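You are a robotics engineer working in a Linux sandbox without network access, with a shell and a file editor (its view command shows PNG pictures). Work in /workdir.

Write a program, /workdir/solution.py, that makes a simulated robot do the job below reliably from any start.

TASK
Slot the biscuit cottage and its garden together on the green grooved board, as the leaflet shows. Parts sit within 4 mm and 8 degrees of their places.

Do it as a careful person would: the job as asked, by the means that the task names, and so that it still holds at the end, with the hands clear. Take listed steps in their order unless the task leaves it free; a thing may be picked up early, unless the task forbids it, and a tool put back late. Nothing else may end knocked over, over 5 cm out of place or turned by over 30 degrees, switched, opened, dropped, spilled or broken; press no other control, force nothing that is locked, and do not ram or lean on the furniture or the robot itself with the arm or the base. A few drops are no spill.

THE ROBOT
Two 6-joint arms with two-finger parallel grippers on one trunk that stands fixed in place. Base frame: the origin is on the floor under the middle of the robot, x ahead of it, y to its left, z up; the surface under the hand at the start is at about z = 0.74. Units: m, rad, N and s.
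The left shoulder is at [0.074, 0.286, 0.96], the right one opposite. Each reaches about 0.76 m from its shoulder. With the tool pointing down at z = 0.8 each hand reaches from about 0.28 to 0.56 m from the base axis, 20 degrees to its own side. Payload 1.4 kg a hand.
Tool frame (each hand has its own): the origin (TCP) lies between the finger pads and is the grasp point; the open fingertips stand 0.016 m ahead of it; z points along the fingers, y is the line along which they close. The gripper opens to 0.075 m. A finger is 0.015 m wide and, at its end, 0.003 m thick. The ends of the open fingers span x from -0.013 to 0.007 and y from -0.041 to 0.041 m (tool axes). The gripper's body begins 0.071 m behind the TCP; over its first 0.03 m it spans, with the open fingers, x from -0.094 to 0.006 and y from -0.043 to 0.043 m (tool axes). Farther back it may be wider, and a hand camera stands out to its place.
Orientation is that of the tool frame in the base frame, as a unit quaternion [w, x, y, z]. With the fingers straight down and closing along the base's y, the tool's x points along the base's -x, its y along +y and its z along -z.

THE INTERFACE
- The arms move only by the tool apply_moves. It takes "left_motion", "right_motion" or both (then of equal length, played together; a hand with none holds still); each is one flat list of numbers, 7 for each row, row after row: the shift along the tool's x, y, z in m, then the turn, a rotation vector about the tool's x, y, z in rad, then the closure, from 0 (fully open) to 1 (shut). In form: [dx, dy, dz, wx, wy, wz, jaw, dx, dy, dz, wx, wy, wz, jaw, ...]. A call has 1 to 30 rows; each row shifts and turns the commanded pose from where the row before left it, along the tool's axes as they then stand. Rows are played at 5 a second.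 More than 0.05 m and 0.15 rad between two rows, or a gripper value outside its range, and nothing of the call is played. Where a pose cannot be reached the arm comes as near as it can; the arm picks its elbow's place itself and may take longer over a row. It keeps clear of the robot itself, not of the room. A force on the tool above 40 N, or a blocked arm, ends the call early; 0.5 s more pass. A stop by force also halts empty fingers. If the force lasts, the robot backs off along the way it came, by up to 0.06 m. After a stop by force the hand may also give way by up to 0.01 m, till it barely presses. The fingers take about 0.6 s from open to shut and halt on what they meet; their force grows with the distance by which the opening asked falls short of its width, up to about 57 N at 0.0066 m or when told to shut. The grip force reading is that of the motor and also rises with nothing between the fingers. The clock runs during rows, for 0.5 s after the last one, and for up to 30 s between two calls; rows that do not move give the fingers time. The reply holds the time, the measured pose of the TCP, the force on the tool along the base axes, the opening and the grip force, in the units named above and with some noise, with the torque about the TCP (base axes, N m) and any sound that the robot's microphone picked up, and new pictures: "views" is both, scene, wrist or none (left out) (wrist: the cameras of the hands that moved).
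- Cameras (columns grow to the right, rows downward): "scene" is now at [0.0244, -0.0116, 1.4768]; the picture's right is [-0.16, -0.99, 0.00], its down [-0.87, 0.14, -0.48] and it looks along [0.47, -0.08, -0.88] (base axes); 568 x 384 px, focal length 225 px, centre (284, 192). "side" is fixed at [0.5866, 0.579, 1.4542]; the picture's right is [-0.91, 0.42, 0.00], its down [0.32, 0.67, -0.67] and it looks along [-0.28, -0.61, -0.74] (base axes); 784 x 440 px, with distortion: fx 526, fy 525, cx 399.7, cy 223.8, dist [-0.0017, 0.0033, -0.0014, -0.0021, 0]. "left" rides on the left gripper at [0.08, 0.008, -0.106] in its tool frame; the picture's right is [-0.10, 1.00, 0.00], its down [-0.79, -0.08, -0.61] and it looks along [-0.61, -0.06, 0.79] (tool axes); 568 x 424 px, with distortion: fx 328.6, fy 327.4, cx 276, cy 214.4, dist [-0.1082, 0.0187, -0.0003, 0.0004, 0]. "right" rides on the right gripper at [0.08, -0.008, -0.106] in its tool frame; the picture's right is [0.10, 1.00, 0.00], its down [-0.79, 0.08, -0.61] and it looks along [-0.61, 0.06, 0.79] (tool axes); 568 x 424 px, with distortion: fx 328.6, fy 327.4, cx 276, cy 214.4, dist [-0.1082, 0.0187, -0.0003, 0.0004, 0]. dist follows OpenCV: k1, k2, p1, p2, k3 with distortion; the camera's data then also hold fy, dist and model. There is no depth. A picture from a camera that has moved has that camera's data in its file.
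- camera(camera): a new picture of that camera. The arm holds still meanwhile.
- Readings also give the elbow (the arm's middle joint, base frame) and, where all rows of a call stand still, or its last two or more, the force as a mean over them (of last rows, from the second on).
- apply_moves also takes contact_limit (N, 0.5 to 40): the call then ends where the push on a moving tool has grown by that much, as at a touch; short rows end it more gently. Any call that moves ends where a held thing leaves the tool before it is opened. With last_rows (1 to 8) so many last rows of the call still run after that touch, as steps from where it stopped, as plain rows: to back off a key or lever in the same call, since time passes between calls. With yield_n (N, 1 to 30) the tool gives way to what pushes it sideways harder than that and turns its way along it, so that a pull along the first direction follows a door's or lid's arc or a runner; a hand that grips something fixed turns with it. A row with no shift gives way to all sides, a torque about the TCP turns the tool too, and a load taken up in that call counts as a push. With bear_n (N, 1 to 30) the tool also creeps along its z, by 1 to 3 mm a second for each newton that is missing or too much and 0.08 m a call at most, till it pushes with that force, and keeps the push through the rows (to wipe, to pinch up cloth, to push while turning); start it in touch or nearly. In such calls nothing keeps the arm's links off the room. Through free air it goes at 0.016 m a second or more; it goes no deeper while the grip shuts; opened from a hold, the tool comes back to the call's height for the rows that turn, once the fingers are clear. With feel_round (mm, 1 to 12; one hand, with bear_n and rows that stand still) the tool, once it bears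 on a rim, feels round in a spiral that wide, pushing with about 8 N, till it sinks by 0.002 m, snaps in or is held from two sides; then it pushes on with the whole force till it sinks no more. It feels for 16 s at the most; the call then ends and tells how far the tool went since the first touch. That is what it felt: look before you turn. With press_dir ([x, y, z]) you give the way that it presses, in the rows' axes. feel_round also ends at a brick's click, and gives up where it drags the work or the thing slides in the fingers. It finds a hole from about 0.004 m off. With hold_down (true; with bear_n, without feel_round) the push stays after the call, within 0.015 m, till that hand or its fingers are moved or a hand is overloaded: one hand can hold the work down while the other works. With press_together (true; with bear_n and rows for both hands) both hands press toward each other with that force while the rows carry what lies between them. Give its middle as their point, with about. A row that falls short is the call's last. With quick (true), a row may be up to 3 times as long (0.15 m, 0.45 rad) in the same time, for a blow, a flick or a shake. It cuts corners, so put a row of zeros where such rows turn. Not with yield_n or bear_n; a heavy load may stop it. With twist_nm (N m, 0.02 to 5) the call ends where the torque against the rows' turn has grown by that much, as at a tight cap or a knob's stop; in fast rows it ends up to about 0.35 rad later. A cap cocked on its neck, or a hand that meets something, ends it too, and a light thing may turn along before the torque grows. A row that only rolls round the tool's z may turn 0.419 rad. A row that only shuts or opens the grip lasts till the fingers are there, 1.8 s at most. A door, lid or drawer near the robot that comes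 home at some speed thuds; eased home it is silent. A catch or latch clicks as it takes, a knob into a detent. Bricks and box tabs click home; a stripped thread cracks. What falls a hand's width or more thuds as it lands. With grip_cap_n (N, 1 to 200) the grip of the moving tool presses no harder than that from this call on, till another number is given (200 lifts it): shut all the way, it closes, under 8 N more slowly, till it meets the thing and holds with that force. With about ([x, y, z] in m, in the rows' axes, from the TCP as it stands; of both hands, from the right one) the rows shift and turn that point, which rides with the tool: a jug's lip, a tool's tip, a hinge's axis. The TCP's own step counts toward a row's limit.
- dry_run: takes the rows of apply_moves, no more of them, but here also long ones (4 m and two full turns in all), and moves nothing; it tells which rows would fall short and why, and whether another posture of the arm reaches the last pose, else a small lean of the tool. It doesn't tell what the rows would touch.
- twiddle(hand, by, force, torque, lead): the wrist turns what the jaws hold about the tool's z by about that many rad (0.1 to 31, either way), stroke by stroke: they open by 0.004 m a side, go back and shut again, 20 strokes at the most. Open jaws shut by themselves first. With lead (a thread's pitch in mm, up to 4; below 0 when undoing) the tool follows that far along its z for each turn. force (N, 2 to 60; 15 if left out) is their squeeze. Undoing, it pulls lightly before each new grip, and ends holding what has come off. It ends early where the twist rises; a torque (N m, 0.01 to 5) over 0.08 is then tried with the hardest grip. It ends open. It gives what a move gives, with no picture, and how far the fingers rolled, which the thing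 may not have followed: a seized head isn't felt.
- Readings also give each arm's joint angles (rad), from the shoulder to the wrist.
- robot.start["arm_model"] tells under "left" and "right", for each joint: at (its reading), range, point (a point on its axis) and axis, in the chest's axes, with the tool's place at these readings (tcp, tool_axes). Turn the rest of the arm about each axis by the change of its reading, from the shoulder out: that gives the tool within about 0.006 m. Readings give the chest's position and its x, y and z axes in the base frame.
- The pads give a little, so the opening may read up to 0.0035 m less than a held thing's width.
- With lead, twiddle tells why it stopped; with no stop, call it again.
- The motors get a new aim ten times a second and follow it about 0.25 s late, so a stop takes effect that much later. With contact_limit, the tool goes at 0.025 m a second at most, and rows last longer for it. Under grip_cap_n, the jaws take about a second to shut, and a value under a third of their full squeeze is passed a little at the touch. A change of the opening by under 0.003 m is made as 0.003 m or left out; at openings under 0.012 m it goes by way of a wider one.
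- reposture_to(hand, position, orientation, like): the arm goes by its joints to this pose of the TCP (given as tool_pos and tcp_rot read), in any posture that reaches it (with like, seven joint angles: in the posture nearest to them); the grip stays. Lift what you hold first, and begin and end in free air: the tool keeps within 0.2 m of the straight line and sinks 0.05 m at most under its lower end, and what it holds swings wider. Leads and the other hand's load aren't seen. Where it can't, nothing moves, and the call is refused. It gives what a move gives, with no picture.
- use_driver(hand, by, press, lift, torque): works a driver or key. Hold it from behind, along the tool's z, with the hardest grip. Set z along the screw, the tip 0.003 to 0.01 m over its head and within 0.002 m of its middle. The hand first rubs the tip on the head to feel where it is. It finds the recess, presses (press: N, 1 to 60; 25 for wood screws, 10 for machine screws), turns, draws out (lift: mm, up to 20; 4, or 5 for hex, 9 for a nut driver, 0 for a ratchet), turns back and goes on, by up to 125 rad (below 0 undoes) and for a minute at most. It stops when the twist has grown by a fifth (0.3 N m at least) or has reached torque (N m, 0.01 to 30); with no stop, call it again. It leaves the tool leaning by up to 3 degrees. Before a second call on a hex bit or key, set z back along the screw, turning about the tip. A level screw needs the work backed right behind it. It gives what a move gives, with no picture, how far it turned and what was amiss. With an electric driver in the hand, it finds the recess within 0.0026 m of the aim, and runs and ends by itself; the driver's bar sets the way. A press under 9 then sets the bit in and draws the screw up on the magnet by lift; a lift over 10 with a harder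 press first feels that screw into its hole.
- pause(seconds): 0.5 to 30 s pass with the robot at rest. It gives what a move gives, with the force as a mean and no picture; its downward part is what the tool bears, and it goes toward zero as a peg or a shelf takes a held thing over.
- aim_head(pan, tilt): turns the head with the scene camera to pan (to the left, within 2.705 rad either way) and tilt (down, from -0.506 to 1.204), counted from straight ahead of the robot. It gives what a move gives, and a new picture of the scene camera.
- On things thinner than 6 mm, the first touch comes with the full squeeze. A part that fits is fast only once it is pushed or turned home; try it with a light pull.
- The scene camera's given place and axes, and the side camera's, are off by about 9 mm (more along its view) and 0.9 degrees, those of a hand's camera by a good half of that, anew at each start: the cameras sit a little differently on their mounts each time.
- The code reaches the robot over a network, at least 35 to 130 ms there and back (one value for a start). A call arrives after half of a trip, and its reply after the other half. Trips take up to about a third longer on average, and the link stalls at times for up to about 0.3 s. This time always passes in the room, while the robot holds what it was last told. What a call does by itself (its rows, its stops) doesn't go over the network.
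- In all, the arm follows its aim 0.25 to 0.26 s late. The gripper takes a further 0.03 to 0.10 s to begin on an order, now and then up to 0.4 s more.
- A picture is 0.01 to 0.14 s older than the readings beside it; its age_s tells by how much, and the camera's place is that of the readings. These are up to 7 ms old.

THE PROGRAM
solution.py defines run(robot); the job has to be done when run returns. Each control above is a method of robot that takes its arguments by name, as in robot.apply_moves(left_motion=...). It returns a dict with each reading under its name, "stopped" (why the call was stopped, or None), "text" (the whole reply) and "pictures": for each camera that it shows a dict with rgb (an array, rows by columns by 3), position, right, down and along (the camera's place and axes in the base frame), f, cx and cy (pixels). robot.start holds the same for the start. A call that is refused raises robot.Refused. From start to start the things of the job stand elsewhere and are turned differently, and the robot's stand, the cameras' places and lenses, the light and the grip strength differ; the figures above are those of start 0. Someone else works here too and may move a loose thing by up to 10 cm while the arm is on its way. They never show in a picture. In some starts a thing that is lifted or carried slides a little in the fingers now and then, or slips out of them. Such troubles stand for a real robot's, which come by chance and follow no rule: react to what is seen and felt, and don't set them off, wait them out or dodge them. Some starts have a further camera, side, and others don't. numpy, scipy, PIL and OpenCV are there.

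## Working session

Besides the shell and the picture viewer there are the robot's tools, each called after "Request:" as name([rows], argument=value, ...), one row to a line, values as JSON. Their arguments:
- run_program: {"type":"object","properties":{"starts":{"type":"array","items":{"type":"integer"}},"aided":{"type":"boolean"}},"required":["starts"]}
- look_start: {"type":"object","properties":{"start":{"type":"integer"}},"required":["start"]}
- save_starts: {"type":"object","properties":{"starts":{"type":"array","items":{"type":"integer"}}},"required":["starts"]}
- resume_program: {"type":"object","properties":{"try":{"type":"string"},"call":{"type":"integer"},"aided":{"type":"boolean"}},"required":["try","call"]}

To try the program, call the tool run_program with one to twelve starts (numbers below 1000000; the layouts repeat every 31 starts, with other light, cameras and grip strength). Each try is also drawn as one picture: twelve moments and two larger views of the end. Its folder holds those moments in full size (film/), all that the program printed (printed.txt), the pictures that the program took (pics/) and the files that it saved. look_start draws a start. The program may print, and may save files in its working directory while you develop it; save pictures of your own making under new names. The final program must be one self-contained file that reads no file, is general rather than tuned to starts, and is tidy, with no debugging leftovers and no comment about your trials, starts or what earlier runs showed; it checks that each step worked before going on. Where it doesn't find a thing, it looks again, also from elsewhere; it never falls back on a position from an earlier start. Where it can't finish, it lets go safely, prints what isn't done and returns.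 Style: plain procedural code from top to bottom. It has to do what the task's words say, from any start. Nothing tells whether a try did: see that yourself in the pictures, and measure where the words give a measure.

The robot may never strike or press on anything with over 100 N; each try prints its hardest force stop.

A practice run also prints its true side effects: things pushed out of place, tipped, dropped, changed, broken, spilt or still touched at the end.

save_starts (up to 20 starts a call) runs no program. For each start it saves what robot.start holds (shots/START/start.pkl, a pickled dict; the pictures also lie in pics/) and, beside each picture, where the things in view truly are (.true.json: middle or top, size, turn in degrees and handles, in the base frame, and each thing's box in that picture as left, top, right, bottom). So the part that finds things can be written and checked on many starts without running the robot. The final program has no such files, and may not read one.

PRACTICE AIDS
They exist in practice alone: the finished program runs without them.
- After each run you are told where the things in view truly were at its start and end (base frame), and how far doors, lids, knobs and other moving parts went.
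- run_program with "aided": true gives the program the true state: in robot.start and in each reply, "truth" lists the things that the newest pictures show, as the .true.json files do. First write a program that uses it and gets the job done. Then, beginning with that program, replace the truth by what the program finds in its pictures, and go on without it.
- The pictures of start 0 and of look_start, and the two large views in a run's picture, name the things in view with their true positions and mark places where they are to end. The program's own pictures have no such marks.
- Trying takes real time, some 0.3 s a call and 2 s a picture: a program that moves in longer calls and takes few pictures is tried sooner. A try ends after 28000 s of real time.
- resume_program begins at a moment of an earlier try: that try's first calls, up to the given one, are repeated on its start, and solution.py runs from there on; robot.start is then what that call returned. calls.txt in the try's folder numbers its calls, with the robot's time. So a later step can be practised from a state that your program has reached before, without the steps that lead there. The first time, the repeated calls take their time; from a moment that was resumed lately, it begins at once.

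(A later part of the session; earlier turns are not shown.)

```bash
cd /workdir && cat src/j_job.py src/k_run.py; cat devrun.py brief.py core.py ed.py sol_dev.py
```

```text
# ---------------------------------------------------------------- taking and setting parts

IN_HAND = spread(1.5, 0.6, 1.5, 0.6, 2, 0.6)
SLIDES = (spread(4, 0.3, 4, 0.5, 6, 0.5), spread(10, 0.5, 10, 2, 18, 2))
SETTLED = spread(0.8, 0.8, 0.8, 1.5, 1, 1)
JOSTLED = on_table(0.7, 0.4)
THIN = 12 * MM


def standoff(world, hand, name, tool, opening):
    """The pose, just clear of the part, from which the fingers slide straight onto it at this tool pose."""
    shoulder, around = shoulder_of(world, hand), surroundings(world, [name])
    part, out = cKDTree(skin_of(bodies_of(world, [name]))), way_out(pose_of(world, name))
    options = [(-np.inf, shift(*out * 0.02) @ tool)]
    for way in (out, unit(out - tool[:3, 2]), -tool[:3, 2]):
        room = 12 * MM
        for far in np.arange(0.02, 0.11, 0.01):
            pose = shift(*way * far) @ tool
            if strain(world, hand, pose) == np.inf:
                break
            joints = joints_for(shoulder, pose)
            room = min(room, arm_gap(around, shoulder, joints, opening))
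            clear = min(part.query(skin_of(arm_bodies(shoulder, joints, 0)[:2]))[0].min(), 18 * MM)
            options.append((room + clear - far / 20, pose))
    return max(options, key=lambda option: option[0])[1]


def squeeze(world, hand, grip, kind):
    """Shuts the fingers gently: to a capped force or, on thin things where the cap is overshot, to a set opening."""
    if grip["width"] < THIN:
        set_opening(world, hand, grip["width"] - (2.6 if grip["face"] else 1.6) * MM)
        play(world, hand, [world["aim"][hand]] * 4, grip_cap_n=200)
    else:
        set_opening(world, hand, 0)
        play(world, hand, [world["aim"][hand]], grip_cap_n=4 if kind == "gumdrop" else 10)


def holding(world, hand, grip):
    width, force = (world["reading"][hand + key] for key in ("_grip_width", "_gripper_force"))
    return -5 * MM < width - grip["width"] < 4 * MM and (force > 2 or grip["width"] > THIN)


def still_there(world, hand, name):
    """Looks at a thing once more before this hand goes down to it, if need be with the other hand too."""
    return (fits(track(world, look(world, hand), name, NUDGED))
            or watch(world, other(hand), showing(world, name))
            and fits(track(world, look(world, other(hand)), name, NUDGED)))


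def take(world, plan):
    """Looks for the part once more, grips it and lifts it out of its seat; True if the hand then holds it."""
    hand, grip, name = plan["hand"], plan["grip"], plan["pick"]["name"]
    kind, group = world["things"][name]["kind"], world["things"][name]["parent"] or name
    opening, tool = opening_for(grip, 8 * MM), plan["pick"]["likeness"] @ grip["tool"]
    planned = pose_of(world, name) @ tool
    away = standoff(world, hand, name, planned, opening) @ inv(planned)
    if not travel(world, hand, joints_for(shoulder_of(world, hand), away @ planned), opening):
        return False
    if not still_there(world, hand, group):
        seek(world, group)
        return False
    goal = pose_of(world, name) @ tool
    if np.linalg.norm(to_six(inv(planned) @ goal) * (1, 1, 1, 0.1, 0.1, 0.1)) > 12 * MM:
        return False
    arrived = (reach(world, hand, away @ goal, np.array([3, 1.2, 6]) * MM)
               and reach(world, hand, shift(*away[:3, 3] * 0.35) @ goal, np.array([3, 1.2, 4]) * MM, 2)
               and reach(world, hand, goal, np.array([2, 1, 1.5]) * MM, 3))
    if arrived:
        squeeze(world, hand, grip, kind)
    if not (arrived and holding(world, hand, grip)):
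        set_opening(world, hand, opening)
        relax(world, hand)
        reach(world, hand, away @ goal, 6 * MM)
        if not inspect(world, name):
            seek(world, name)
        return False
    out = way_out(pose_of(world, name))
    off = to_six(inv(goal) @ pose_of(world, hand)) * (1, 0, 1, 0, 1, 0)
    world["things"][name].update(parent=hand, local=inv(grip["tool"] @ from_six(off)))
    reset_unknowns(world, name, own_axes(world, name, IN_HAND))
    if group != name:
        loosen(world, group, JOSTLED)
    reach(world, hand, shift(*out * (plan["pick"]["entry"] + HOVER + 4 * MM)) @ pose_of(world, hand), 4 * MM, 2)
    return True


def offset_from(world, name, target, way):
    """How high the part is above the target pose, and the most that a point near its foot is aside of it."""
    skin = SKINS[world["things"][name]["kind"]]
    points = skin[skin[:, 2] < 30 * MM][::7]
    off = carry(pose_of(world, name), points) - carry(target, points)
    return (off @ way).mean(), np.linalg.norm(off - np.outer(off @ way, way), axis=1).max()


def line_up(world, hand, name, target, way, entry):
    """Brings the held part to rest just above its seat; True if it is then in line with it."""
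    goal = target @ inv(world["things"][name]["local"])
    for _ in range(8):
        height, aside = offset_from(world, name, target, way)
        if aside < 0.9 * MM and height < entry + 8 * MM:
            break
        if not glide(world, hand, shift(*way * np.clip(height - MM, entry + 4 * MM, entry + 7 * MM)) @ goal):
            return False
    return offset_from(world, name, target, way)[1] < 2.5 * MM


def lower(world, hand, name, target, way):
    """Feeds the held part in step by step, swaying it under a light push where it catches; True once it is down."""
    goal = target @ inv(world["things"][name]["local"])
    roof = world["things"][name]["kind"] == "roof"
    height, sways = offset_from(world, name, target, way)[0], 0
    while height > 1.2 * MM:
        step = min((5 if roof else 8) * MM, height + 2 * MM)
        if not glide(world, hand, shift(*way * (height - step)) @ goal, 4 * MM):
            return False
        before, (height, aside) = height, offset_from(world, name, target, way)
        push = -way @ pose_of(world, hand)[:3, :3] @ lead_of(world, hand)[:3]
        if before - height < step / 2 and push > 6 * MM:
            if height < 3 * MM:
                break
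            if sways == 2 or aside > 5 * MM:
                return False
            sways += 1
            sway(world, hand, target[:3, 0] * (3.5 + sways) * MM, np.cross(way, target[:3, 0]) * (0 if roof else 4) * MM)
            height = offset_from(world, name, target, way)[0]
    return True


def look_at_held(world, cameras, name, group):
    """Measures the held part against what it goes into; tells whether the cameras saw the one, and the other."""
    part_seen, group_seen = False, group is None
    for camera in cameras:
        view = look(world, camera)
        if group:
            group_seen |= fits(track(world, view, group, NUDGED))
        part_seen |= fits(track(world, view, name, () if part_seen else SLIDES))
    return part_seen, group_seen


def let_go(world, hand, grip, name, seat, camera):
    """Opens the fingers, draws them clear and checks that the part has stayed."""
    opening = opening_for(grip, 4 * MM)
    set_opening(world, hand, opening)
    play(world, hand, [])
    put(world, name, world["things"][name]["kind"], seat["parent"], seat["local"] @ seat["likeness"], SETTLED)
    if seat["parent"]:
        loosen(world, seat["parent"], JOSTLED)
    reach(world, hand, standoff(world, hand, name, pose_of(world, hand), opening), 6 * MM, 2)
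    return fits(confirm(world, look(world, camera), name)) or inspect(world, name) or seek(world, name)


def set_in(world, hand, grip, name, seat):
    """Carries the held part to a seat, feeds it in and, once it is seen to be down, lets go; False if it does not get so far."""
    group, local = seat["parent"], seat["local"] @ seat["tilt"] @ seat["likeness"]
    way = way_out(pose_of(world, group) @ seat["local"])
    above = shift(*way * (seat["entry"] + HOVER + 3 * MM))
    hover = above @ pose_of(world, group) @ local @ inv(world["things"][name]["local"])
    if not travel(world, hand, joints_for(shoulder_of(world, hand), hover)):
        return False
    cameras, misses = [hand], 0
    for _ in range(3):
        if not holding(world, hand, grip):
            return False
        unlike = pose_of(world, cameras[0] + " camera")[:3, 3]
        cameras = [other(hand)] * watch(world, other(hand), [name], unlike=unlike) + [hand]
        part_seen, group_seen = look_at_held(world, cameras, name, group)
        misses += not group_seen
        if misses == 2:
            seek(world, group)
            return False
        if not (part_seen and group_seen):
            continue
        target = pose_of(world, group) @ local
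        down = line_up(world, hand, name, target, way, seat["entry"]) and lower(world, hand, name, target, way)
        relax(world, hand)
        if group:
            loosen(world, group, JOSTLED)
        if down and holding(world, hand, grip):
            look_at_held(world, cameras[:1], name, group)
            height, aside = offset_from(world, name, pose_of(world, group) @ local, way)
            if height < 4.5 * MM and aside < 4 * MM:
                let_go(world, hand, grip, name, seat, cameras[0])
                return True
        rise = seat["entry"] + HOVER + 3 * MM - offset_from(world, name, target, way)[0]
        reach(world, hand, shift(*way * rise) @ pose_of(world, hand), 4 * MM, 2)
    return False


def deliver(world, plan):
    """Sets the held part in one of its seats or, failing that, back where it came from; True if it got there."""
    hand, name = plan["hand"], plan["pick"]["name"]
    kind, back = world["things"][name]["kind"], [dict(plan["pick"], name=None)]
    for seats in [plan["targets"]] * 3 + [back] * 2:
        if not holding(world, hand, plan["grip"]):
            break
        grip = dict(plan["grip"], tool=inv(world["things"][name]["local"]))
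        seat = best_station({None: surroundings(world, [name])}, shoulder_of(world, hand),
                            stations(world, hand, grip, kind, seats), opening_for(grip, 4 * MM), np.inf)
        if seat and set_in(world, hand, grip, name, seat):
            return seats is not back
    if not holding(world, hand, plan["grip"]):
        set_opening(world, hand, opening_for(plan["grip"], 4 * MM))
        relax(world, hand)
        seek(world, name)
    return False


# ---------------------------------------------------------------- sliding things into reach

NEAREST_ROOF, NEAREST_BOARD_EDGE, LONGEST_DRAW = 0.25, 0.235, 0.042
FINGER_SKIN = skin_of([{"pose": np.eye(4), "solids": FINGERS[-1] + FINGERS[1]}])


def rake_options(name, axis):
    """Where in a thing's frame the fingertips can slide it along this axis: in a roof's two holes, or behind
    a rail of the board. Each option is a tool pose, the fingers' opening and a cost."""
    for lean in np.arange(-30, 31, 15) * DEG:
        for heading in (0, 90, 180, 270):
            tool = turn(*np.cross(UP, axis) * lean) @ turn(z=heading * DEG) @ DOWN
            tips = carry(tool, FINGER_SKIN)
            tips = tips[tips[:, 2] < tips[:, 2].min() + (9 if name == "board" else 1) * MM]
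            front = np.r_[tips[tips @ axis > (tips @ axis).max() - 2 * MM].mean(0)[:2], tips[:, 2].min()]
            if name == "board":
                for rail in SHAPES["board"][1:1 + len(BOARD_GROOVES)]:
                    low, high = np.sort(carry(rail["frame"], rail["box"]), 0)
                    inset = 7 * MM * (1 - np.abs(axis)) * (1, 1, 0)
                    point = np.clip(-axis, low + inset, high - inset) + 2.5 * MM * UP - 6 * MM * axis
                    yield shift(*point - front) @ tool, 2 * MM, lean ** 2 + abs(np.cross(point, axis)[2]) / 0.02
            elif abs(tool[0, 1]) > 0.99:
                yield shift(*3 * MM * UP - front) @ tool, 66 * MM, lean ** 2


def rake(world, name, toward, distance):
    """Slides a thing along the table with the fingertips, on whichever of its axes points most nearly this way."""
    pose, options = pose_of(world, name), []
    axis = max((sign * axis for sign in (-1, 1) for axis in np.eye(3)[:2]), key=lambda axis: pose[:3, :3] @ axis @ toward)
    with_it, without_it = surroundings(world, []), surroundings(world, [name, *children(world, name)])
    arounds = with_it, with_it if name == "board" else without_it, without_it
    for tool, opening, cost in rake_options(name, axis):
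        for hand in HANDS:
            poses = [pose @ step @ tool for step in (shift(z=0.03), np.eye(4), shift(*axis * distance))]
            options.append((cost + max(strain(world, hand, each) for each in poses), hand, tool, opening, poses))
    for cost, hand, tool, opening, poses in sorted(options, key=lambda option: option[0]):
        shoulder = shoulder_of(world, hand)
        if (cost < np.inf and all(arm_gap(around, shoulder, joints_for(shoulder, each), opening) > least * MM
                                  for around, each, least in zip(arounds, poses, (8, 1.5, 5)))
                and travel(world, hand, joints_for(shoulder, poses[0]), opening)):
            break
    else:
        return False
    if not still_there(world, hand, name):
        return seek(world, name)
    pose, moved = pose_of(world, name), 0.0
    way, slack = pose[:3, :3] @ axis, 6 * MM if name == "board" else 3 * MM
    if reach(world, hand, pose @ shift(z=0.014) @ tool, 1.5 * MM) and reach(world, hand, pose @ tool, 1.2 * MM, 2):
        for _ in range(2):
            play(world, hand, [shift(*way * (distance - moved)) @ world["aim"][hand]], 4 * MM)
            moved = (pose_of(world, hand) - pose @ tool)[:3, 3] @ way - slack
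    relax(world, hand)
    lay_down(world, name, shift(*way * moved) @ pose)
    reach(world, hand, shift(*0.03 * UP - 3 * MM * way) @ pose_of(world, hand), 5 * MM, 2)
    return still_there(world, hand, name) or seek(world, name)


def ease_reach(world, names):
    """Slides a roof that lies too near the robot outward, or else, once, draws the board a little closer."""
    for name in names:
        x = pose_of(world, name)[0, 3]
        if world["things"][name]["kind"] == "roof" and x < NEAREST_ROOF + 0.02:
            return rake(world, name, (1, 0, 0), NEAREST_ROOF + 0.04 - x)
    distance = min(skin_of(bodies_of(world, ["board"]))[:, 0].min() - NEAREST_BOARD_EDGE, LONGEST_DRAW)
    if world["drawn in"] or distance < 0.015:
        return False
    world["drawn in"] = True
    return rake(world, "board", (-1, 0, 0), distance)


# ---------------------------------------------------------------- the job

def misfit(world, name, place):
    """How far a part is from this place on the board: its middle in mm, and its turn in degrees."""
    kind = world["things"][name]["kind"]
    off = inv(pose_of(world, "board") @ place) @ pose_of(world, name)
    middle = (SKINS[kind].min(0) + SKINS[kind].max(0)) / 2
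    turned = min(np.linalg.norm(to_six(off @ likeness)[3:]) for likeness in likenesses(kind))
    return np.linalg.norm(carry(off, middle) - middle) / MM, (np.arccos(min(off[2, 2], 1)) if kind == "gumdrop" else turned) / DEG


def open_work(world, kind):
    """The places of this kind that are not yet filled, and the parts that are not yet in a place."""
    places, names = [], [name for name, thing in world["things"].items() if thing["kind"] == kind]
    for place in PLACES[kind]:
        there = [name for name in names if world["things"][name]["parent"] == "board"
                 and (np.array(misfit(world, name, place)) < (3.5, 7)).all()]
        if there:
            names.remove(there[0])
        else:
            places.append(place)
    return places, names


def build(world, kind):
    """Fills the places of one kind of part, the hardest first; True once all are filled."""
    world["failed"] = []
    for _ in range(2 * len(PLACES[kind]) + 5):
        places, names = open_work(world, kind)
        if not places or any(children(world, hand) for hand in HANDS) or any(missing(world, name) for name in ["board", *names]):
            break
        plans = [plan for plan in (plan_route(world, kind, names, place) for place in places) if plan]
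        plan = max(plans, key=lambda plan: plan["cost"], default=None)
        if (plan is None or plan["cost"] > 2 * DETOUR) and ease_reach(world, names):
            continue
        if plan is None:
            break
        if not (take(world, plan) and deliver(world, plan)):
            world["failed"].append(plan)
    return not open_work(world, kind)[0]


def review(world):
    """Looks the work over from both sides, and searches for any part that is plainly no longer where it was set."""
    shares = {name: [] for name in children(world, "board")}
    for hand in HANDS:
        if watch(world, hand, showing(world, "board"), (0.22, 0.3), (40, 70)):
            view = look(world, hand)
            if fits(track(world, view, "board", NUDGED)):
                for name, seen in shares.items():
                    seen += [share for share in [track(world, view, name, UNSETTLED)] if share is not None]
        park(world, hand)
    for name, seen in shares.items():
        if world["things"][name]["kind"] not in COVERED and not fits(max(seen, default=None)):
            inspect(world, name) or seek(world, name)


def clear_hands(world):
    """Puts down on the table whatever a hand still holds, and draws both hands back."""
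    for hand in HANDS:
        for name in children(world, hand):
            for y in sorted(np.arange(-0.3, 0.31, 0.05), key=lambda y: abs(y - pose_of(world, hand)[1, 3])):
                part = pose_of(world, name)
                goal = shift(*np.array((0.27, y, TABLE_Z + 2 * MM)) - part[:3, 3]) @ pose_of(world, hand)
                if strain(world, hand, goal) < np.inf and travel(world, hand, joints_for(shoulder_of(world, hand), goal)):
                    break
            world["things"][name].update(parent=None, local=pose_of(world, name))
            set_opening(world, hand, FULL_OPENING)
            play(world, hand, [])
    for hand in HANDS:
        park(world, hand)


def run(robot):
    world = new_world(robot)
    if not survey(world):
        print("Not done: the board or some of the kit was not found.")
    elif all(build(world, kind) for kind in ORDER):
        review(world)
        for kind in ORDER:
            if kind not in COVERED:
                build(world, kind)
    clear_hands(world)
    for kind in ORDER:
        if open_work(world, kind)[0]:
            print(f"Not done: {len(open_work(world, kind)[0])} x {kind} not in place.")
"""dev wrapper: logs world snapshots at each picture, and prints what the helpers do"""
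import sys,time,copy,pickle
import core
from core import *
LOG=[];T0=time.time()
def say(*a): print('%4d'%(time.time()-T0),*a,flush=True)
def snap(w): return copy.deepcopy({k:(v.astype('f8') if k=='cov' else v) for k,v in w.items() if k not in('robot','reading','lens')})|{'reading':{k:v for k,v in w['reading'].items() if k not in('pictures','arm_model')}}
def f(x,k=1e3,n=1): return np.round(np.asarray(x,float)*k,n)
def six(x): return '%s %s'%(f(x[:3]),f(x[3:],1/DEG))
class Spy:
    def __init__(s,r): s.r=r;s.start=r.start;s.Refused=r.Refused;s.n=0;s.truth=None
    def __getattr__(s,k):
        def call(**a):
            r=getattr(s.r,k)(**a);s.n+=1;s.last=r
            if r.get('truth'): s.truth=r['truth']
            ex=[l for l in r['text'].split('\n') if 'sound' in l or 'reach' in l]
            if r.get('stopped') or ex: say('  !! call',s.n,k,r.get('stopped'),ex)
            return r
        return call
def wrap(name,after):
    g=getattr(core,name)
    def h(*a,**k):
        r=g(*a,**k);after(r,*a,**k);return r
    setattr(core,name,h)
def _look(v,w,c):
    pic=dict(w['robot'].last['pictures'][c]);pic['rgb']=cv2.imencode('.png',pic['rgb'])[1]
    LOG.append({'world':snap(w),'camera':c,'pic':pic,'call':w['robot'].n,'truth':w['robot'].truth});v['no']=len(LOG)-1
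wrap('look',_look)
_track=core.track
def track_(w,v,name,*a,**k):
    b=inv(pose_of(w,v['camera']))@pose_of(w,name);l=w['things'][name]['local'].copy();r=_track(w,v,name,*a,**k)
    say('   pic',v.get('no'),v['camera'][:5],name,None if r is None else round(r,2),'rel',f(np.linalg.norm(to_six(inv(b)@inv(pose_of(w,v['camera']))@pose_of(w,name))[:3])),'own',six(to_six(inv(l)@w['things'][name]['local'])),true_off(w,name) if w['things'][name]['parent'] in('board',*HANDS) else '')
    if 'no' in v: LOG[v['no']]['after']=snap(w)
    return r
core.track=track_
wrap('travel',lambda r,w,h,*a,**k:say('  travel',h,r,f(pose_of(w,h)[:3,3],1,3),'lead',six(core.lead_of(w,h)),'call',w['robot'].n))
def main(robot,body):
    out=sys.stdout;sys.stdout=open('dev.txt','w',buffering=1)
    try: body(Spy(robot))
    except Exception:
        import traceback;traceback.print_exc(file=sys.stdout);traceback.print_exc(file=out)
    finally:
        pickle.dump(LOG,open('log.pkl','wb'));pickle.dump(STEPS,open('steps.pkl','wb'));sys.stdout=out
        pickle.dump([x for h in HANDS for x in [e for e in LOG if e['camera']==h][:1]],open('lens.pkl','wb'))
def desc(p):
    T=p['grip']['tool'];return '%s %s %s%+d at %s tilt %d cost %.1f to %s %s'%(p['pick']['name'],p['hand'],'face' if p['grip']['face'] else 'edge',round(np.degrees(np.arctan2(T[2,0],-T[2,2]))),f(T[:3,3],n=0),round(to_six(p['place']['tilt'])[3]/DEG),p['cost'],p['place']['parent'],f(p['place']['local'][:2,3],n=0))
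_take=core.take
def take_(w,p):
    say('TAKE',desc(p),'call',w['robot'].n);r=_take(w,p);say(' took',r,w['reading'][p['hand']+'_grip_width'],w['reading'][p['hand']+'_gripper_force'],'call',w['robot'].n);return r
core.take=take_
def _set(r,w,h,g,n,seat):
    k=w['things'][n]['kind'];say(' set',r,n,'misfit',f(min(core.misfit(w,n,q) for q in PLACES[k]),1),'pre',' '.join(TR),'call',w['robot'].n,'t',w['reading']['t']);TR.clear()
_seek=core.seek
def seek_(w,n):
    b=pose_of(w,n)[:3,3];say('SEEK',n,f(b,n=0),'call',w['robot'].n);r=_seek(w,n);say(' sought',r,n,f(pose_of(w,n)[:3,3],n=0));return r
core.seek=seek_
_rake=core.rake
def rake_(w,n,t,d):
    say('RAKE',n,six(to_six(pose_of(w,n))),f(d),'call',w['robot'].n);r=_rake(w,n,t,d);say(' raked',r,n,six(to_six(pose_of(w,n))));return r
core.rake=rake_
wrap('table_sightings',lambda r,w,v,n,*a:say('   sight',n,[(round(float(s),2),*f(p[:2,3],n=0).tolist()) for s,p in r]))
wrap('set_in',_set)
_off=core.offset_from;TR=[]
def off_(w,n,t,way):
    r=_off(w,n,t,way);h=w['things'][n]['parent'];e='%.1f/%.1f/%.0f'%(r[0]*1e3,r[1]*1e3,-(pose_of(w,h)[:3,:3]@core.lead_of(w,h)[:3])@way*1e3)
    if not TR or TR[-1]!=e: TR.append(e)
    return r
core.offset_from=off_
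def _low(r,*a): say('  lower',r,' '.join(TR));TR.clear()
wrap('lower',_low)
def _lin(r,*a): say('  line',r,' '.join(TR));TR.clear()
wrap('line_up',_lin)
wrap('sway',lambda r,*a:TR.append('W'))
wrap('watch',lambda r,w,h,n,*a,**k:say('  watch',h,r,'dist',f(np.linalg.norm((pose_of(w,h+' camera')-pose_of(w,n[0]))[:3,3]),n=0)))
STEPS=[]
_open=core.open_work
def open_(w,k):
    if not STEPS or STEPS[-1]['call']!=w['robot'].n: STEPS.append({'call':w['robot'].n,'kind':k,'world':snap(w)})
    return _open(w,k)
core.open_work=open_
def restore(robot,run,call):
    import glob
    d=glob.glob(f'/workdir/runs/{run}*/')[0];S=[s for s in pickle.load(open(d+'steps.pkl','rb')) if s['call']==call][0]
    w=S['world'];w['robot']=robot;robot.n=call;w['lens']={}
    for h in HANDS:
        q=dict(next(x for x in pickle.load(open(d+'lens.pkl','rb')) if x['camera']==h)['pic']);q['rgb']=cv2.imdecode(q['rgb'],1);w['lens'][h]=make_view(q);LOG.append({'camera':h,'pic':dict(q,rgb=cv2.imencode('.png',q['rgb'])[1]),'world':snap(w)})
    return w,S['kind']
def true_off(w,name):
    '''true minus estimated place of a part's middle against the board (board axes, mm)'''
    T=w['robot'].truth
    if not T: return ''
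    k=w['things'][name]['kind'];B=[t for t in T if 'board' in t['name']];P=[t for t in T if t['name'].startswith(k)]
    if not(B and P) or k not in SKINS or k=='board': return ''
    Bt=shift(*B[0]['centre'][:2],TABLE_Z)@turn(z=B[0]['yaw']*DEG)
    e=carry(inv(pose_of(w,'board'))@pose_of(w,name),(SKINS[k].min(0)+SKINS[k].max(0))/2)
    t=min(P,key=lambda t:np.linalg.norm(carry(inv(Bt),np.array(t['centre']))-e))
    return 'TRUE-EST %s tilt %s/%.0f'%(f(carry(inv(Bt),np.array(t['centre']))-e),t['tilt'],np.degrees(np.arccos(pose_of(w,name)[2,2])))
def _reach(r,w,h,g,*a): say('   reach',r,six(to_six(inv(g)@pose_of(w,h))),'call',w['robot'].n)
wrap('reach',_reach)
def _survey(r,w):
    say('survey',r)
    for n in children(w,None): say('  ',n,six(to_six(pose_of(w,n))))
wrap('survey',_survey)
wrap('build',lambda r,w,k:r or say('FAILED',k))
_review=core.review
def review_(w): say('REVIEW call',w['robot'].n);_review(w)
core.review=review_
def _end(r,w):
    say('END t',w['reading']['t'],'cpu',round(time.process_time()),'open',{k:len(_open(w,k)[0]) for k in ORDER if _open(w,k)[0]})
    say('  worst',max((min(core.misfit(w,n,q) for q in PLACES[t['kind']]),n) for n,t in w['things'].items() if t['kind'] in PLACES))
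wrap('clear_hands',_end)
import sys,re,glob
f=glob.glob(f'/workdir/runs/{sys.argv[1]}*/dev.txt')[0];L=open(f).read().split('\n')
a=int(sys.argv[2]) if len(sys.argv)>2 else 0;b=int(sys.argv[3]) if len(sys.argv)>3 else 1e9;full=len(sys.argv)>4
on=a>0
for l in L:
    on|='TAKE' in l
    m=re.match(r'\s*(\d+) ',l)
    if not on or (m and not a<=int(m[1])<=b): continue
    if not full:
        if re.search(r'travel \w+ True|reach True|watch \w+ True|took True',l): continue
        m2=re.search(r'pic \d+ .* (board|rack) ([\d.]+) rel ([\d.]+)',l)
        if m2 and float(m2[2])>.6 and float(m2[3])<4: continue
        if ' line True' in l: l=l[:16]+' n=%d '%(len(l.split())-3)+l.split()[-1]
        l=re.sub(r'own \[.*?\] \[.*?\]','',l) if (m3:=re.search(r'rel ([\d.]+)',l)) and float(m3[1])<3 else l
    print(re.sub(r'\s+',' ',l).replace('[ ','[').replace(' ]',']'))
import glob
for _f in sorted(glob.glob('/workdir/src/*.py')): exec(compile(open(_f).read(),_f,'exec'))
np.set_printoptions(suppress=True,linewidth=200)
def draw(view,movers,others,res=None,z=3,crop=None,flip=True):
    im=cv2.resize(view['rgb'].clip(0,255).astype('u1')[...,::-1],None,fx=z,fy=z,interpolation=cv2.INTER_CUBIC)
    e=visible_edges(view,movers,others)
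    if e is not None:
        px=project(view,e['points']); f,c=find_edges(view,e,px,2.5); m=((f-px)*e['across']).sum(1)
        for p,a,cc,mm in zip(px,e['across'],c,m):
            t=np.array([a[1],-a[0]])*.7; col=(255,0,0) if cc>.2 and abs(mm)<1.1 else (255,0,255)
            cv2.line(im,tuple((((p-t+.5)*z-.5)*16).astype(int)),tuple((((p+t+.5)*z-.5)*16).astype(int)),col,1,cv2.LINE_AA,4)
    if flip: im=im[::-1,::-1]
    if crop is not None: im=im[crop[1]*z:crop[3]*z,crop[0]*z:crop[2]*z]
    return im
def toolpose(r,h):
    T=np.eye(4);q=r[h+'_tcp_rot'];T[:3,:3]=Rotation.from_quat([*q[1:],q[0]]).as_matrix();T[:3,3]=r[h+'_tool_pos'];return T

def plot(series,w=300,h=300,lim=None):
    im=np.full((h,w,3),255,'u1');a=np.concatenate(series);lo,hi=lim or (a.min(),a.max())
    for g in range(int(np.ceil(lo/5))*5,int(hi)+1,5): y=int(h-1-(g-lo)/(hi-lo)*(h-1));cv2.line(im,(0,y),(w,y),(220,220,220));cv2.putText(im,str(g),(0,y),0,.35,(0,0,0))
    for s,c in zip(series,((0,0,0),(255,0,0),(0,0,255),(0,160,0))):
        P=np.c_[np.linspace(15,w-5,len(s)),h-1-(s-lo)/(hi-lo)*(h-1)].astype(int);cv2.polylines(im,[P],False,c,1,cv2.LINE_AA)
        for p in P: cv2.circle(im,tuple(p),2,c,-1)
    return im

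def hs(l):
    H=max(i.shape[0] for i in l); return np.hstack([np.pad(i,((0,H-i.shape[0]),(0,0),(0,0))) for i in l])
def vs(l):
    W=max(i.shape[1] for i in l); return np.vstack([np.pad(i,((0,0),(0,W-i.shape[1]),(0,0))) for i in l])
def sub(f,*pairs):
    s=open('/workdir/src/'+f).read()
    for a,b in pairs:
        assert s.count(a)==1,(f,s.count(a),a)
        s=s.replace(a,b)
    open('/workdir/src/'+f,'w').write(s)
def redo(f,start,end,new):
    s=open('/workdir/src/'+f).read();a=s.index(start);b=s.index(end,a+1) if end else len(s)
    open('/workdir/src/'+f,'w').write(s[:a]+new+s[b:])
import sys; sys.path.insert(0,'/workdir')
import devrun,core
def run(robot): devrun.main(robot,core.run)
```

```bash
cd /workdir && ls runs; ls runs/019_start0; python3 brief.py 019_start0 | tail -70 | cut -c1-260
```

```text
002_start1
004_start3
005_start3
006_start5
007_start15
007_start22
007_start5
008_start28
009_start22
009_start5
010_start2
011_start2
011_start7
012_start7
013_start7
014_start7
015_start7
016_start7
017_start2
017_start4
017_start7
017_start9
018_start9
019_start0
019_start11
019_start12
019_start2
019_start21
019_start9
020_start21
021_start21
calls.txt
dev.txt
film
film.png
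lens.pkl
log.pkl
pics
printed.txt
solution.py
steps.pkl
2055 pic 124 right fence 1 0.43 rel 0.0 TRUE-EST [0.8 -1.3 -0.5] tilt 0/3
2058 line True n=3 12.6/0.6/2
2103 lower False 12.6/0.6/2 8.1/1.6/6 7.7/1.2/14 W 7.5/1.8/13 7.0/1.6/15 W 5.7/0.9/13 5.6/1.0/15
2119 pic 125 left board 0.54 rel 1.3 
2119 pic 125 left fence 1 0.92 rel 3.1 own [0.6 0.1 3.1] [0.8 -0.6 -0.4] TRUE-EST [2.3 -0.8 -0.1] tilt 3/1
2122 pic 126 right fence 1 0.53 rel 0.4 TRUE-EST [0.8 -0.7 -0.7] tilt 3/2
2125 line True n=4 16.6/0.4/4
2130 lower True 16.6/0.4/4 8.8/0.7/4 -0.3/2.0/3
2134 pic 127 left board 0.56 rel 0.3 
2134 pic 127 left fence 1 0.75 rel 1.7 TRUE-EST [1.8 -1.3 -0.4] tilt 1/2
2141 pic 128 left board 0.57 rel 0.1 
2141 pic 128 left fence 1 0.96 rel 0.7 TRUE-EST [3.9 -0.7 1.1] tilt 0/13
2141 set True fence 1 misfit [4.3 13.2] pre 0.3/2.3/1 call 831 t 1645.3
2142 TAKE fence 1 right face+0 at [0. 0. 30.] tilt 0 cost 0.2 to board [-132. -40.] call 831
2146 pic 129 right board 0.51 rel 1.9 
2153 reach False [-2.2 10.9 -12.7] [-2.2 0.1 0.4] call 837
2164 pic 130 right board 0.58 rel 1.4 
2164 pic 130 right fence 1 0.57 rel 5.6 own [0.7 4.1 -3.7] [-2.2 -1.4 2.5] TRUE-EST [-2.7 -0.1 3.4] tilt 0/11
2164 took False 0.0748 0.1 call 842
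2167 TAKE fence 4 right face+21 at [0. 0. 30.] tilt 0 cost 1.6 to board [-132. -40.] call 842
2173 pic 131 right garden rack 0.57 rel 3.1 own [1.6 -0.4 0.] [-0. -0. 0.1] 
2174 reach False [21.7 -2.7 1.3] [0.1 -0. -3.5] call 845
2175 reach False [22.2 -3.5 0.4] [0.4 0. -3.7] call 847
2179 pic 132 right garden rack 0.55 rel 2.8 
2179 pic 132 right fence 4 0.56 rel 0.1 
2179 took False 0.0751 0.0 call 849
2183 TAKE fence 4 right edge+7 at [0. 1. 31.] tilt 0 cost 2.0 to board [-132. -40.] call 849
2223 pic 134 left board 0.52 rel 2.5 
2223 pic 134 left fence 4 0.6 rel 1.5 TRUE-EST [0.9 -0.1 0.6] tilt 5/1
2227 pic 135 right fence 4 0.58 rel 0.8 TRUE-EST [-2.1 -0.4 -0.5] tilt 5/2
2251 line False 37.5/10.3/14 31.9/16.6/23 31.9/16.6/22 31.5/17.0/22 31.5/17.1/22 31.4/17.1/22 31.4/17.0/22
2262 reach False [6. 0.8 -8.2] [-0.1 1.2 -0.3] call 872
2306 pic 136 left board 0.51 rel 3.9 own [1.2 0.5 -0.] [0. -0. -0.] 
2306 pic 136 left fence 4 0.65 rel 6.8 own [0.3 6.1 2.5] [9. -0.4 -0.1] TRUE-EST [2.5 -1.6 3.4] tilt 10/3
2311 pic 137 right board 0.4 rel 0.0 
2311 pic 137 right fence 4 0.81 rel 2.7 TRUE-EST [2.5 -1.6 2.3] tilt 10/10
2333 line False 33.1/20.5/2 32.9/20.4/16 31.5/16.8/23 31.4/16.7/22 31.4/16.6/22 31.4/16.5/22 31.3/16.5/22
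2352 pic 138 left board 0.5 rel 1.8 
2352 pic 138 left fence 4 0.92 rel 2.9 TRUE-EST [2.5 -1. 0.3] tilt 5/13
2355 pic 139 right board 0.45 rel 0.0 
2356 pic 139 right fence 4 0.82 rel 1.8 TRUE-EST [1.8 -1. 0.2] tilt 5/5
2377 line True n=7 16.6/2.5/8
2401 lower False 16.6/2.5/8 15.6/3.9/14 W 15.6/5.6/14 15.6/5.6/15
2403 set False fence 4 misfit [18.2 2.7] pre 17.1/7.6/1 call 901 t 1777.5
2422 pic 140 left board 0.42 rel 0.0 
2422 pic 140 left fence 4 0.67 rel 5.8 own [0.1 5.3 -0.2] [3.5 -0.2 -0.] TRUE-EST [5.7 -0.6 1.4] tilt 5/9
2425 pic 141 right board 0.52 rel 2.0 
2425 pic 141 right fence 4 0.67 rel 5.9 own [0.1 -5.9 0.8] [-2.8 -0.1 0.] TRUE-EST [0.3 -1.5 1.2] tilt 5/6
2448 line False 34.2/6.5/13 31.4/12.9/23 31.5/13.1/22 31.4/13.1/22
2458 reach False [6.6 0.8 -6.7] [-0.3 1.1 0.] call 916
2476 pic 142 left board 0.52 rel 3.6 own [0.3 0.1 -0.] [-0. 0. 0.1] 
2476 pic 142 left fence 4 0.65 rel 1.5 TRUE-EST [2.1 -1.8 1.7] tilt 2/2
2481 pic 143 right board 0.36 rel 0.0 
2481 pic 143 right fence 4 0.77 rel 0.2 TRUE-EST [2.2 -1.8 1.8] tilt 1/2
2495 line True n=5 13.8/0.3/5
2538 lower False 13.8/0.3/5 11.7/1.2/11 W 10.8/1.5/10 9.3/2.7/13 W 5.3/2.6/9 5.0/2.5/14
2549 pic 144 left board 0.47 rel 1.2 
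2550 pic 144 left fence 4 0.79 rel 10.0 own [-0.2 -9.5 2.5] [-19.6 0.3 -0.1] TRUE-EST [-2. -1.3 -0.3] tilt 4/14
2552 pic 145 right board 0.48 rel 1.1 
2552 pic 145 right fence 4 0.7 rel 7.9 own [0.1 7.8 -1.4] [-9.6 0.8 1.1] TRUE-EST [-3.1 -2.4 -4.3] tilt 20/24
2568 line True n=8 13.0/0.5/-1
2609 lower True 13.0/0.5/-1 9.4/1.2/4 7.2/1.1/10 W 3.7/1.6/6 2.7/0.9/11
2614 pic 146 left board 0.49 rel 0.4 
2614 pic 146 left fence 4 0.75 rel 7.0 own [-0.5 -5.4 4.] [-16.3 1.1 0.1] TRUE-EST [-4.3 -1.9 0.3] tilt 13/10
2619 set False fence 4 misfit [21.9 9.8] pre 7.1/6.5/1 7.1/6.8/1 call 946 t 1856.8
2619 FAILED fence
2638 END t 1875.2 cpu 235 open {'fence': 2}
2638 worst ((np.float64(116.16287309429656), np.float64(9.570865228360795)), 'fence 4')
Not done: 2 x fence not in place.
```

```bash
cd /workdir && python3 brief.py 019_start0 1700 2060 | cut -c1-240
```

```text
1709 !! call 669 apply_moves None ["right hand out of reach, approached as far as the arm can: row 21 (row 21: the arm would meet the robot's body; short by 0.009 m and 0.0 rad)"]
1709 travel right False [0.089 -0.173 0.994] lead [0. 0. 0.] [0. 0. 0.] call 669
1709 travel right False [0.089 -0.173 0.994] lead [0. 0. 0.] [0. 0. 0.] call 669
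1709 travel right False [0.089 -0.173 0.994] lead [0. 0. 0.] [0. 0. 0.] call 669
1713 !! call 670 apply_moves stopped in row 12 (right hand): the arm was blocked (forearm on something outside); the commanded pose is now the measured one ["right hand out of reach, approached as far as the arm can: row 11 (row 11: the arm
1713 travel right False [0.093 -0.199 1.002] lead [0. 0. 0.] [0. 0. 0.] call 670
1723 pic 97 right board 0.57 rel 7.6 own [0. 1.4 -0.] [0. -0. 0.3] 
1723 pic 97 right gumdrop 2 0.84 rel 0.9 
1725 pic 98 left board 0.59 rel 3.9 own [-0.2 -0.9 0.] [0. 0. -0.3] 
1725 pic 98 left gumdrop 2 0.85 rel 0.1 
1735 line False 12.2/8.3/-3 16.2/8.7/-7 14.8/2.7/-8 13.0/2.3/-8 12.9/1.8/-8 13.3/2.0/-8 13.2/1.6/-8 13.8/1.4/-7 13.9/1.9/-7 13.5/2.8/-7
1740 travel right False [0.259 -0.109 0.906] lead [-4.1 1.9 -7.] [-2.1 -0.3 1.4] call 685
1740 travel right False [0.259 -0.109 0.906] lead [-4.1 1.9 -7.] [-2.1 -0.3 1.4] call 685
1754 pic 99 right gumdrop 2 0.94 rel 1.6 
1756 pic 100 left board 0.6 rel 3.0 own [-0.2 -0.6 -0.] [0. 0. -0.2] 
1756 pic 100 left gumdrop 2 0.74 rel 0.1 
1765 line True n=10 12.1/2.1/-7
1769 lower True 12.1/2.1/-7 6.9/1.0/-4 0.6/0.6/-3
1774 pic 101 right gumdrop 2 0.83 rel 0.4 
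1782 pic 102 right gumdrop 2 0.99 rel 1.2 
1782 set True gumdrop 2 misfit [1.1 0.3] pre -1.7/2.6/-2 call 705 t 1386.8
1782 TAKE gate 5 right face+0 at [0. 0. 37.] tilt 0 cost 0.0 to board [0. -92.] call 705
1793 reach False [9.4 -3.5 0.3] [0.1 0. -1.3] call 710
1795 reach False [9.4 -2.5 1.] [-0.2 0.1 -1.1] call 712
1799 pic 104 right gate 5 0.95 rel 0.2 
1799 took False 0.0751 0.1 call 714
1799 TAKE gate 5 right face-21 at [0. 0. 37.] tilt 0 cost 0.1 to board [0. -92.] call 714
1808 !! call 720 apply_moves stopped in row 5 (right hand): the held thing left the tool; the commanded pose is now the measured one []
1823 pic 106 left board 0.59 rel 2.5 
1823 pic 106 left gate 5 0.92 rel 2.8 TRUE-EST [-1.1 0.2 -1.5] tilt 1/1
1825 pic 107 right gate 5 0.62 rel 0.2 TRUE-EST [-1.4 -0.4 -1.7] tilt 1/1
1828 line True n=3 13.5/0.9/-0
1837 lower True 13.5/0.9/-0 8.6/2.0/3 2.5/2.1/5 2.1/2.4/9
1840 pic 108 left board 0.59 rel 0.6 
1840 pic 108 left gate 5 0.9 rel 2.8 TRUE-EST [-1.2 -0.9 -0.7] tilt 1/1
1847 pic 109 left board 0.59 rel 0.3 
1847 pic 109 left gate 5 0.91 rel 0.2 TRUE-EST [-0.7 -0.2 -0.1] tilt 0/1
1847 set True gate 5 misfit [0.5 0.7] pre 0.7/0.7/0 call 735 t 1446.7
1851 TAKE fence 4 right face-28 at [0. 0. 30.] tilt 0 cost 0.6 to board [132. -40.] call 735
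1861 pic 110 right garden rack 0.74 rel 5.4 own [1.4 0.3 -0.] [0. -0. -0.] 
1862 reach False [-15.6 -2.3 2.4] [0.2 -1.1 -2.1] call 739
1864 reach False [-15.2 -1.2 2.1] [-0.3 -1.4 -2.1] call 741
1868 pic 111 right fence 4 0.82 rel 0.2 
1868 took False 0.0751 0.0 call 743
1872 TAKE fence 3 right face-7 at [-17. 0. 30.] tilt 0 cost 1.2 to board [132. -40.] call 743
1909 pic 113 left board 0.67 rel 7.9 own [4.1 2.4 -0.] [0. 0. 0.1] 
1909 pic 113 left fence 3 0.72 rel 5.3 own [-1.8 -0.1 -1.5] [-0.1 0.9 -0.1] TRUE-EST [1. -0.5 0.1] tilt 1/1
1911 pic 114 right fence 3 0.49 rel 0.2 TRUE-EST [-0.4 -0.9 -0.4] tilt 1/1
1924 line True n=9 15.2/0.8/-1
1931 lower True 15.2/0.8/-1 11.2/1.6/4 2.6/0.7/3 2.6/1.6/8
1935 pic 115 left fence 3 0.63 rel 4.9 own [-3.1 0.1 -3.7] [0.4 0.1 -0.1] TRUE-EST [0.2 0.3 0.9] tilt 1/1
1942 pic 116 left fence 3 0.69 rel 1.1 TRUE-EST [0.5 -0.9 0.9] tilt 0/3
1942 set True fence 3 misfit [1.2 3.] pre -0.9/0.9/0 call 772 t 1520.4
1943 TAKE fence 2 right face-7 at [-17. 0. 30.] tilt 0 cost 0.9 to board [72. -92.] call 772
1973 travel left False [0.311 0.319 0.876] lead [-4.5 4.7 0.8] [0.2 -1.7 0.] call 782
1990 pic 118 left fence 2 0.78 rel 4.1 own [0. -1.3 -3.8] [-1.9 2.4 -0.5] TRUE-EST [-0.9 3. 1.6] tilt 1/3
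1993 pic 119 right board 0.56 rel 2.2 
1993 pic 119 right fence 2 0.5 rel 0.7 TRUE-EST [-1.1 0.8 0.1] tilt 1/2
1996 line True n=3 12.0/0.9/-4
2007 lower True 12.0/0.9/-4 11.7/3.9/4 1.9/2.3/1 1.5/2.0/5 0.2/1.6/7
2011 pic 120 left fence 2 0.7 rel 2.5 TRUE-EST [-0.5 1. 1.8] tilt 2/1
2019 pic 121 left fence 2 0.67 rel 0.4 TRUE-EST [-0.8 -0.4 0.4] tilt 0/1
2019 set True fence 2 misfit [0.4 0.3] pre -0.8/2.6/1 call 797 t 1573.8
2020 TAKE fence 1 right face+0 at [0. 0. 30.] tilt 0 cost 0.2 to board [-132. -40.] call 797
2052 pic 123 left board 0.57 rel 1.6 
2053 pic 123 left fence 1 0.81 rel 3.6 own [3. -1.5 0.1] [-2.3 -0.2 0.2] TRUE-EST [1.2 -1.3 -0.1] tilt 0/2
2055 pic 124 right fence 1 0.43 rel 0.0 TRUE-EST [0.8 -1.3 -0.5] tilt 0/3
2058 line True n=3 12.6/0.6/2
Not done: 2 x fence not in place.
```

View /workdir/runs/019_start0/film.png

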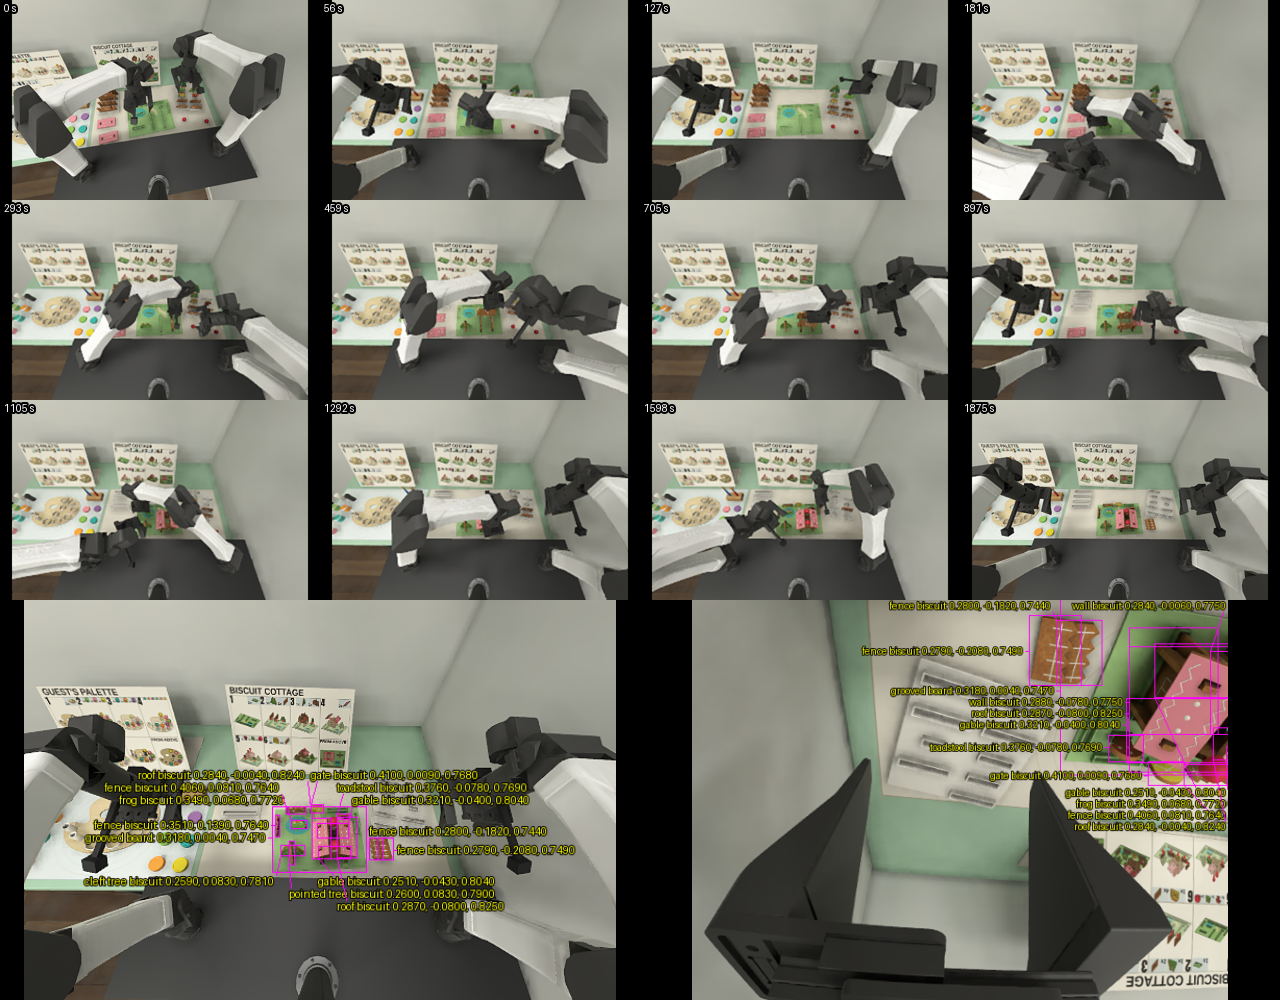

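```bash
cd /workdir && head -5 runs/019_start0/calls.txt | cut -c1-300; sed -n '665,675p;706,714p;735,743p;842,849p' runs/019_start0/calls.txt | cut -c1-330; python3 brief.py 019_start0 1640 1725 full | cut -c1-330
```

```text
1 3.8 s apply_moves
2 6.8 s apply_moves
3 7.9 s aim_head
4 8.0 s camera
5 22.3 s apply_moves
665 1319.4 s apply_moves
666 1320.3 s apply_moves
667 1321.5 s apply_moves
668 1329.4 s apply_moves
669 1334.2 s apply_moves
670 1337.5 s apply_moves
671 1344.1 s apply_moves
672 1345.1 s apply_moves
673 1345.1 s camera
674 1346.2 s camera
675 1348.0 s apply_moves
706 1395.0 s apply_moves
707 1398.2 s apply_moves
708 1401.9 s apply_moves
709 1401.9 s camera
710 1403.4 s apply_moves
711 1404.3 s apply_moves
712 1405.7 s apply_moves
713 1410.6 s apply_moves
714 1410.7 s camera
735 1446.7 s camera
736 1456.1 s apply_moves
737 1460.1 s apply_moves
738 1460.2 s camera
739 1461.8 s apply_moves
740 1462.8 s apply_moves
741 1464.5 s apply_moves
742 1468.7 s apply_moves
743 1468.7 s camera
842 1670.9 s camera
843 1678.2 s apply_moves
844 1678.2 s camera
845 1679.6 s apply_moves
846 1680.6 s apply_moves
847 1682.3 s apply_moves
848 1686.8 s apply_moves
849 1686.9 s camera
1640 reach True [2.2 -1.5 1.9] [0. -0.1 0.2] call 637
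1642 pic 93 right board 0.67 rel 2.5 own [0.4 0.5 0.] [0. 0. 0.1] 
1642 pic 93 right gumdrop 2 0.91 rel 8.1 own [-1.1 -1.1 7.9] [1. -0.6 0.] 
1642 set True gumdrop 2 misfit [8. 1.2] pre 1.1/1.4/1 call 638 t 1271.0
1642 TAKE gumdrop 2 left edge+0 at [-0. 0. 17.] tilt 0 cost 0.0 to board [-45. 70.] call 638
1646 travel right True [0.24 -0.316 0.992] lead [-0.5 3. -1.1] [-0.2 -1.2 -0.6] call 639
1652 travel left True [0.238 -0.043 0.916] lead [7.1 3. -3.4] [-0.9 -0.1 0.2] call 641
1653 pic 94 left board 0.57 rel 4.6 own [-0.8 -0.6 0.] [0. 0. -0.4] 
1656 reach True [-2.6 -0.5 1.6] [0.1 0. -0.1] call 645
1658 reach True [-3.1 -1.5 0.6] [0. -0.1 0.2] call 647
1660 reach True [-2.9 -1.2 1.5] [0.1 0.1 -0.3] call 650
1667 reach True [-1.8 -0.8 2.9] [0.5 -0.1 0.] call 653
1667 took True 0.024 7.5 call 653
1670 travel left True [0.233 -0.044 0.889] lead [7.3 3. -2.4] [-0.7 0.3 0.1] call 654
1678 travel right True [0.261 -0.152 0.925] lead [1.7 -0.3 2.1] [0.1 -0.3 -0.7] call 655
1678 watch right True dist 250.0
1679 pic 95 right board 0.68 rel 7.5 own [-0.6 0.8 -0.] [0. -0. -0.1] 
1679 pic 95 right gumdrop 2 0.92 rel 7.3 own [-0. 0.6 -4.8] [0. 0.2 -0.] 
1682 pic 96 left board 0.6 rel 3.6 own [-0.4 -0.9 0.] [0. -0. -0.2] 
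1682 pic 96 left gumdrop 2 0.88 rel 1.6 own [-0.4 -1.1 -0.9] [-0.2 0.2 0.1] 
1690 line False 10.3/9.0/-3 10.3/4.7/-6 14.0/3.8/-8 14.3/3.6/-7 14.1/3.1/-7 14.4/3.6/-6 14.4/3.5/-6 16.2/2.9/-4 15.7/2.6/-4
1693 reach True [-0.6 -0.4 4.] [0.4 -0.2 0.1] call 667
1709 !! call 669 apply_moves None ["right hand out of reach, approached as far as the arm can: row 21 (row 21: the arm would meet the robot's body; short by 0.009 m and 0.0 rad)"]
1709 travel right False [0.089 -0.173 0.994] lead [0. 0. 0.] [0. 0. 0.] call 669
1709 travel right False [0.089 -0.173 0.994] lead [0. 0. 0.] [0. 0. 0.] call 669
1709 travel right False [0.089 -0.173 0.994] lead [0. 0. 0.] [0. 0. 0.] call 669
1713 !! call 670 apply_moves stopped in row 12 (right hand): the arm was blocked (forearm on something outside); the commanded pose is now the measured one ["right hand out of reach, approached as far as the arm can: row 11 (row 11: the arm would meet the robot's body; short by 0.003 m and 0.017 rad)"]
1713 travel right False [0.093 -0.199 1.002] lead [0. 0. 0.] [0. 0. 0.] call 670
1721 travel right True [0.256 -0.109 0.905] lead [-4. 2. -6.9] [-2.1 -0.3 1.3] call 672
1721 watch right True dist 201.0
1723 pic 97 right board 0.57 rel 7.6 own [0. 1.4 -0.] [0. -0. 0.3] 
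1723 pic 97 right gumdrop 2 0.84 rel 0.9 own [0. 0. -0.1] [-0. 0. 0.] 
1725 pic 98 left board 0.59 rel 3.9 own [-0.2 -0.9 0.] [0. 0. -0.3] 
1725 pic 98 left gumdrop 2 0.85 rel 0.1 own [-0.1 -0.1 0.] [-0. 0.3 0.] 
Not done: 2 x fence not in place.
```

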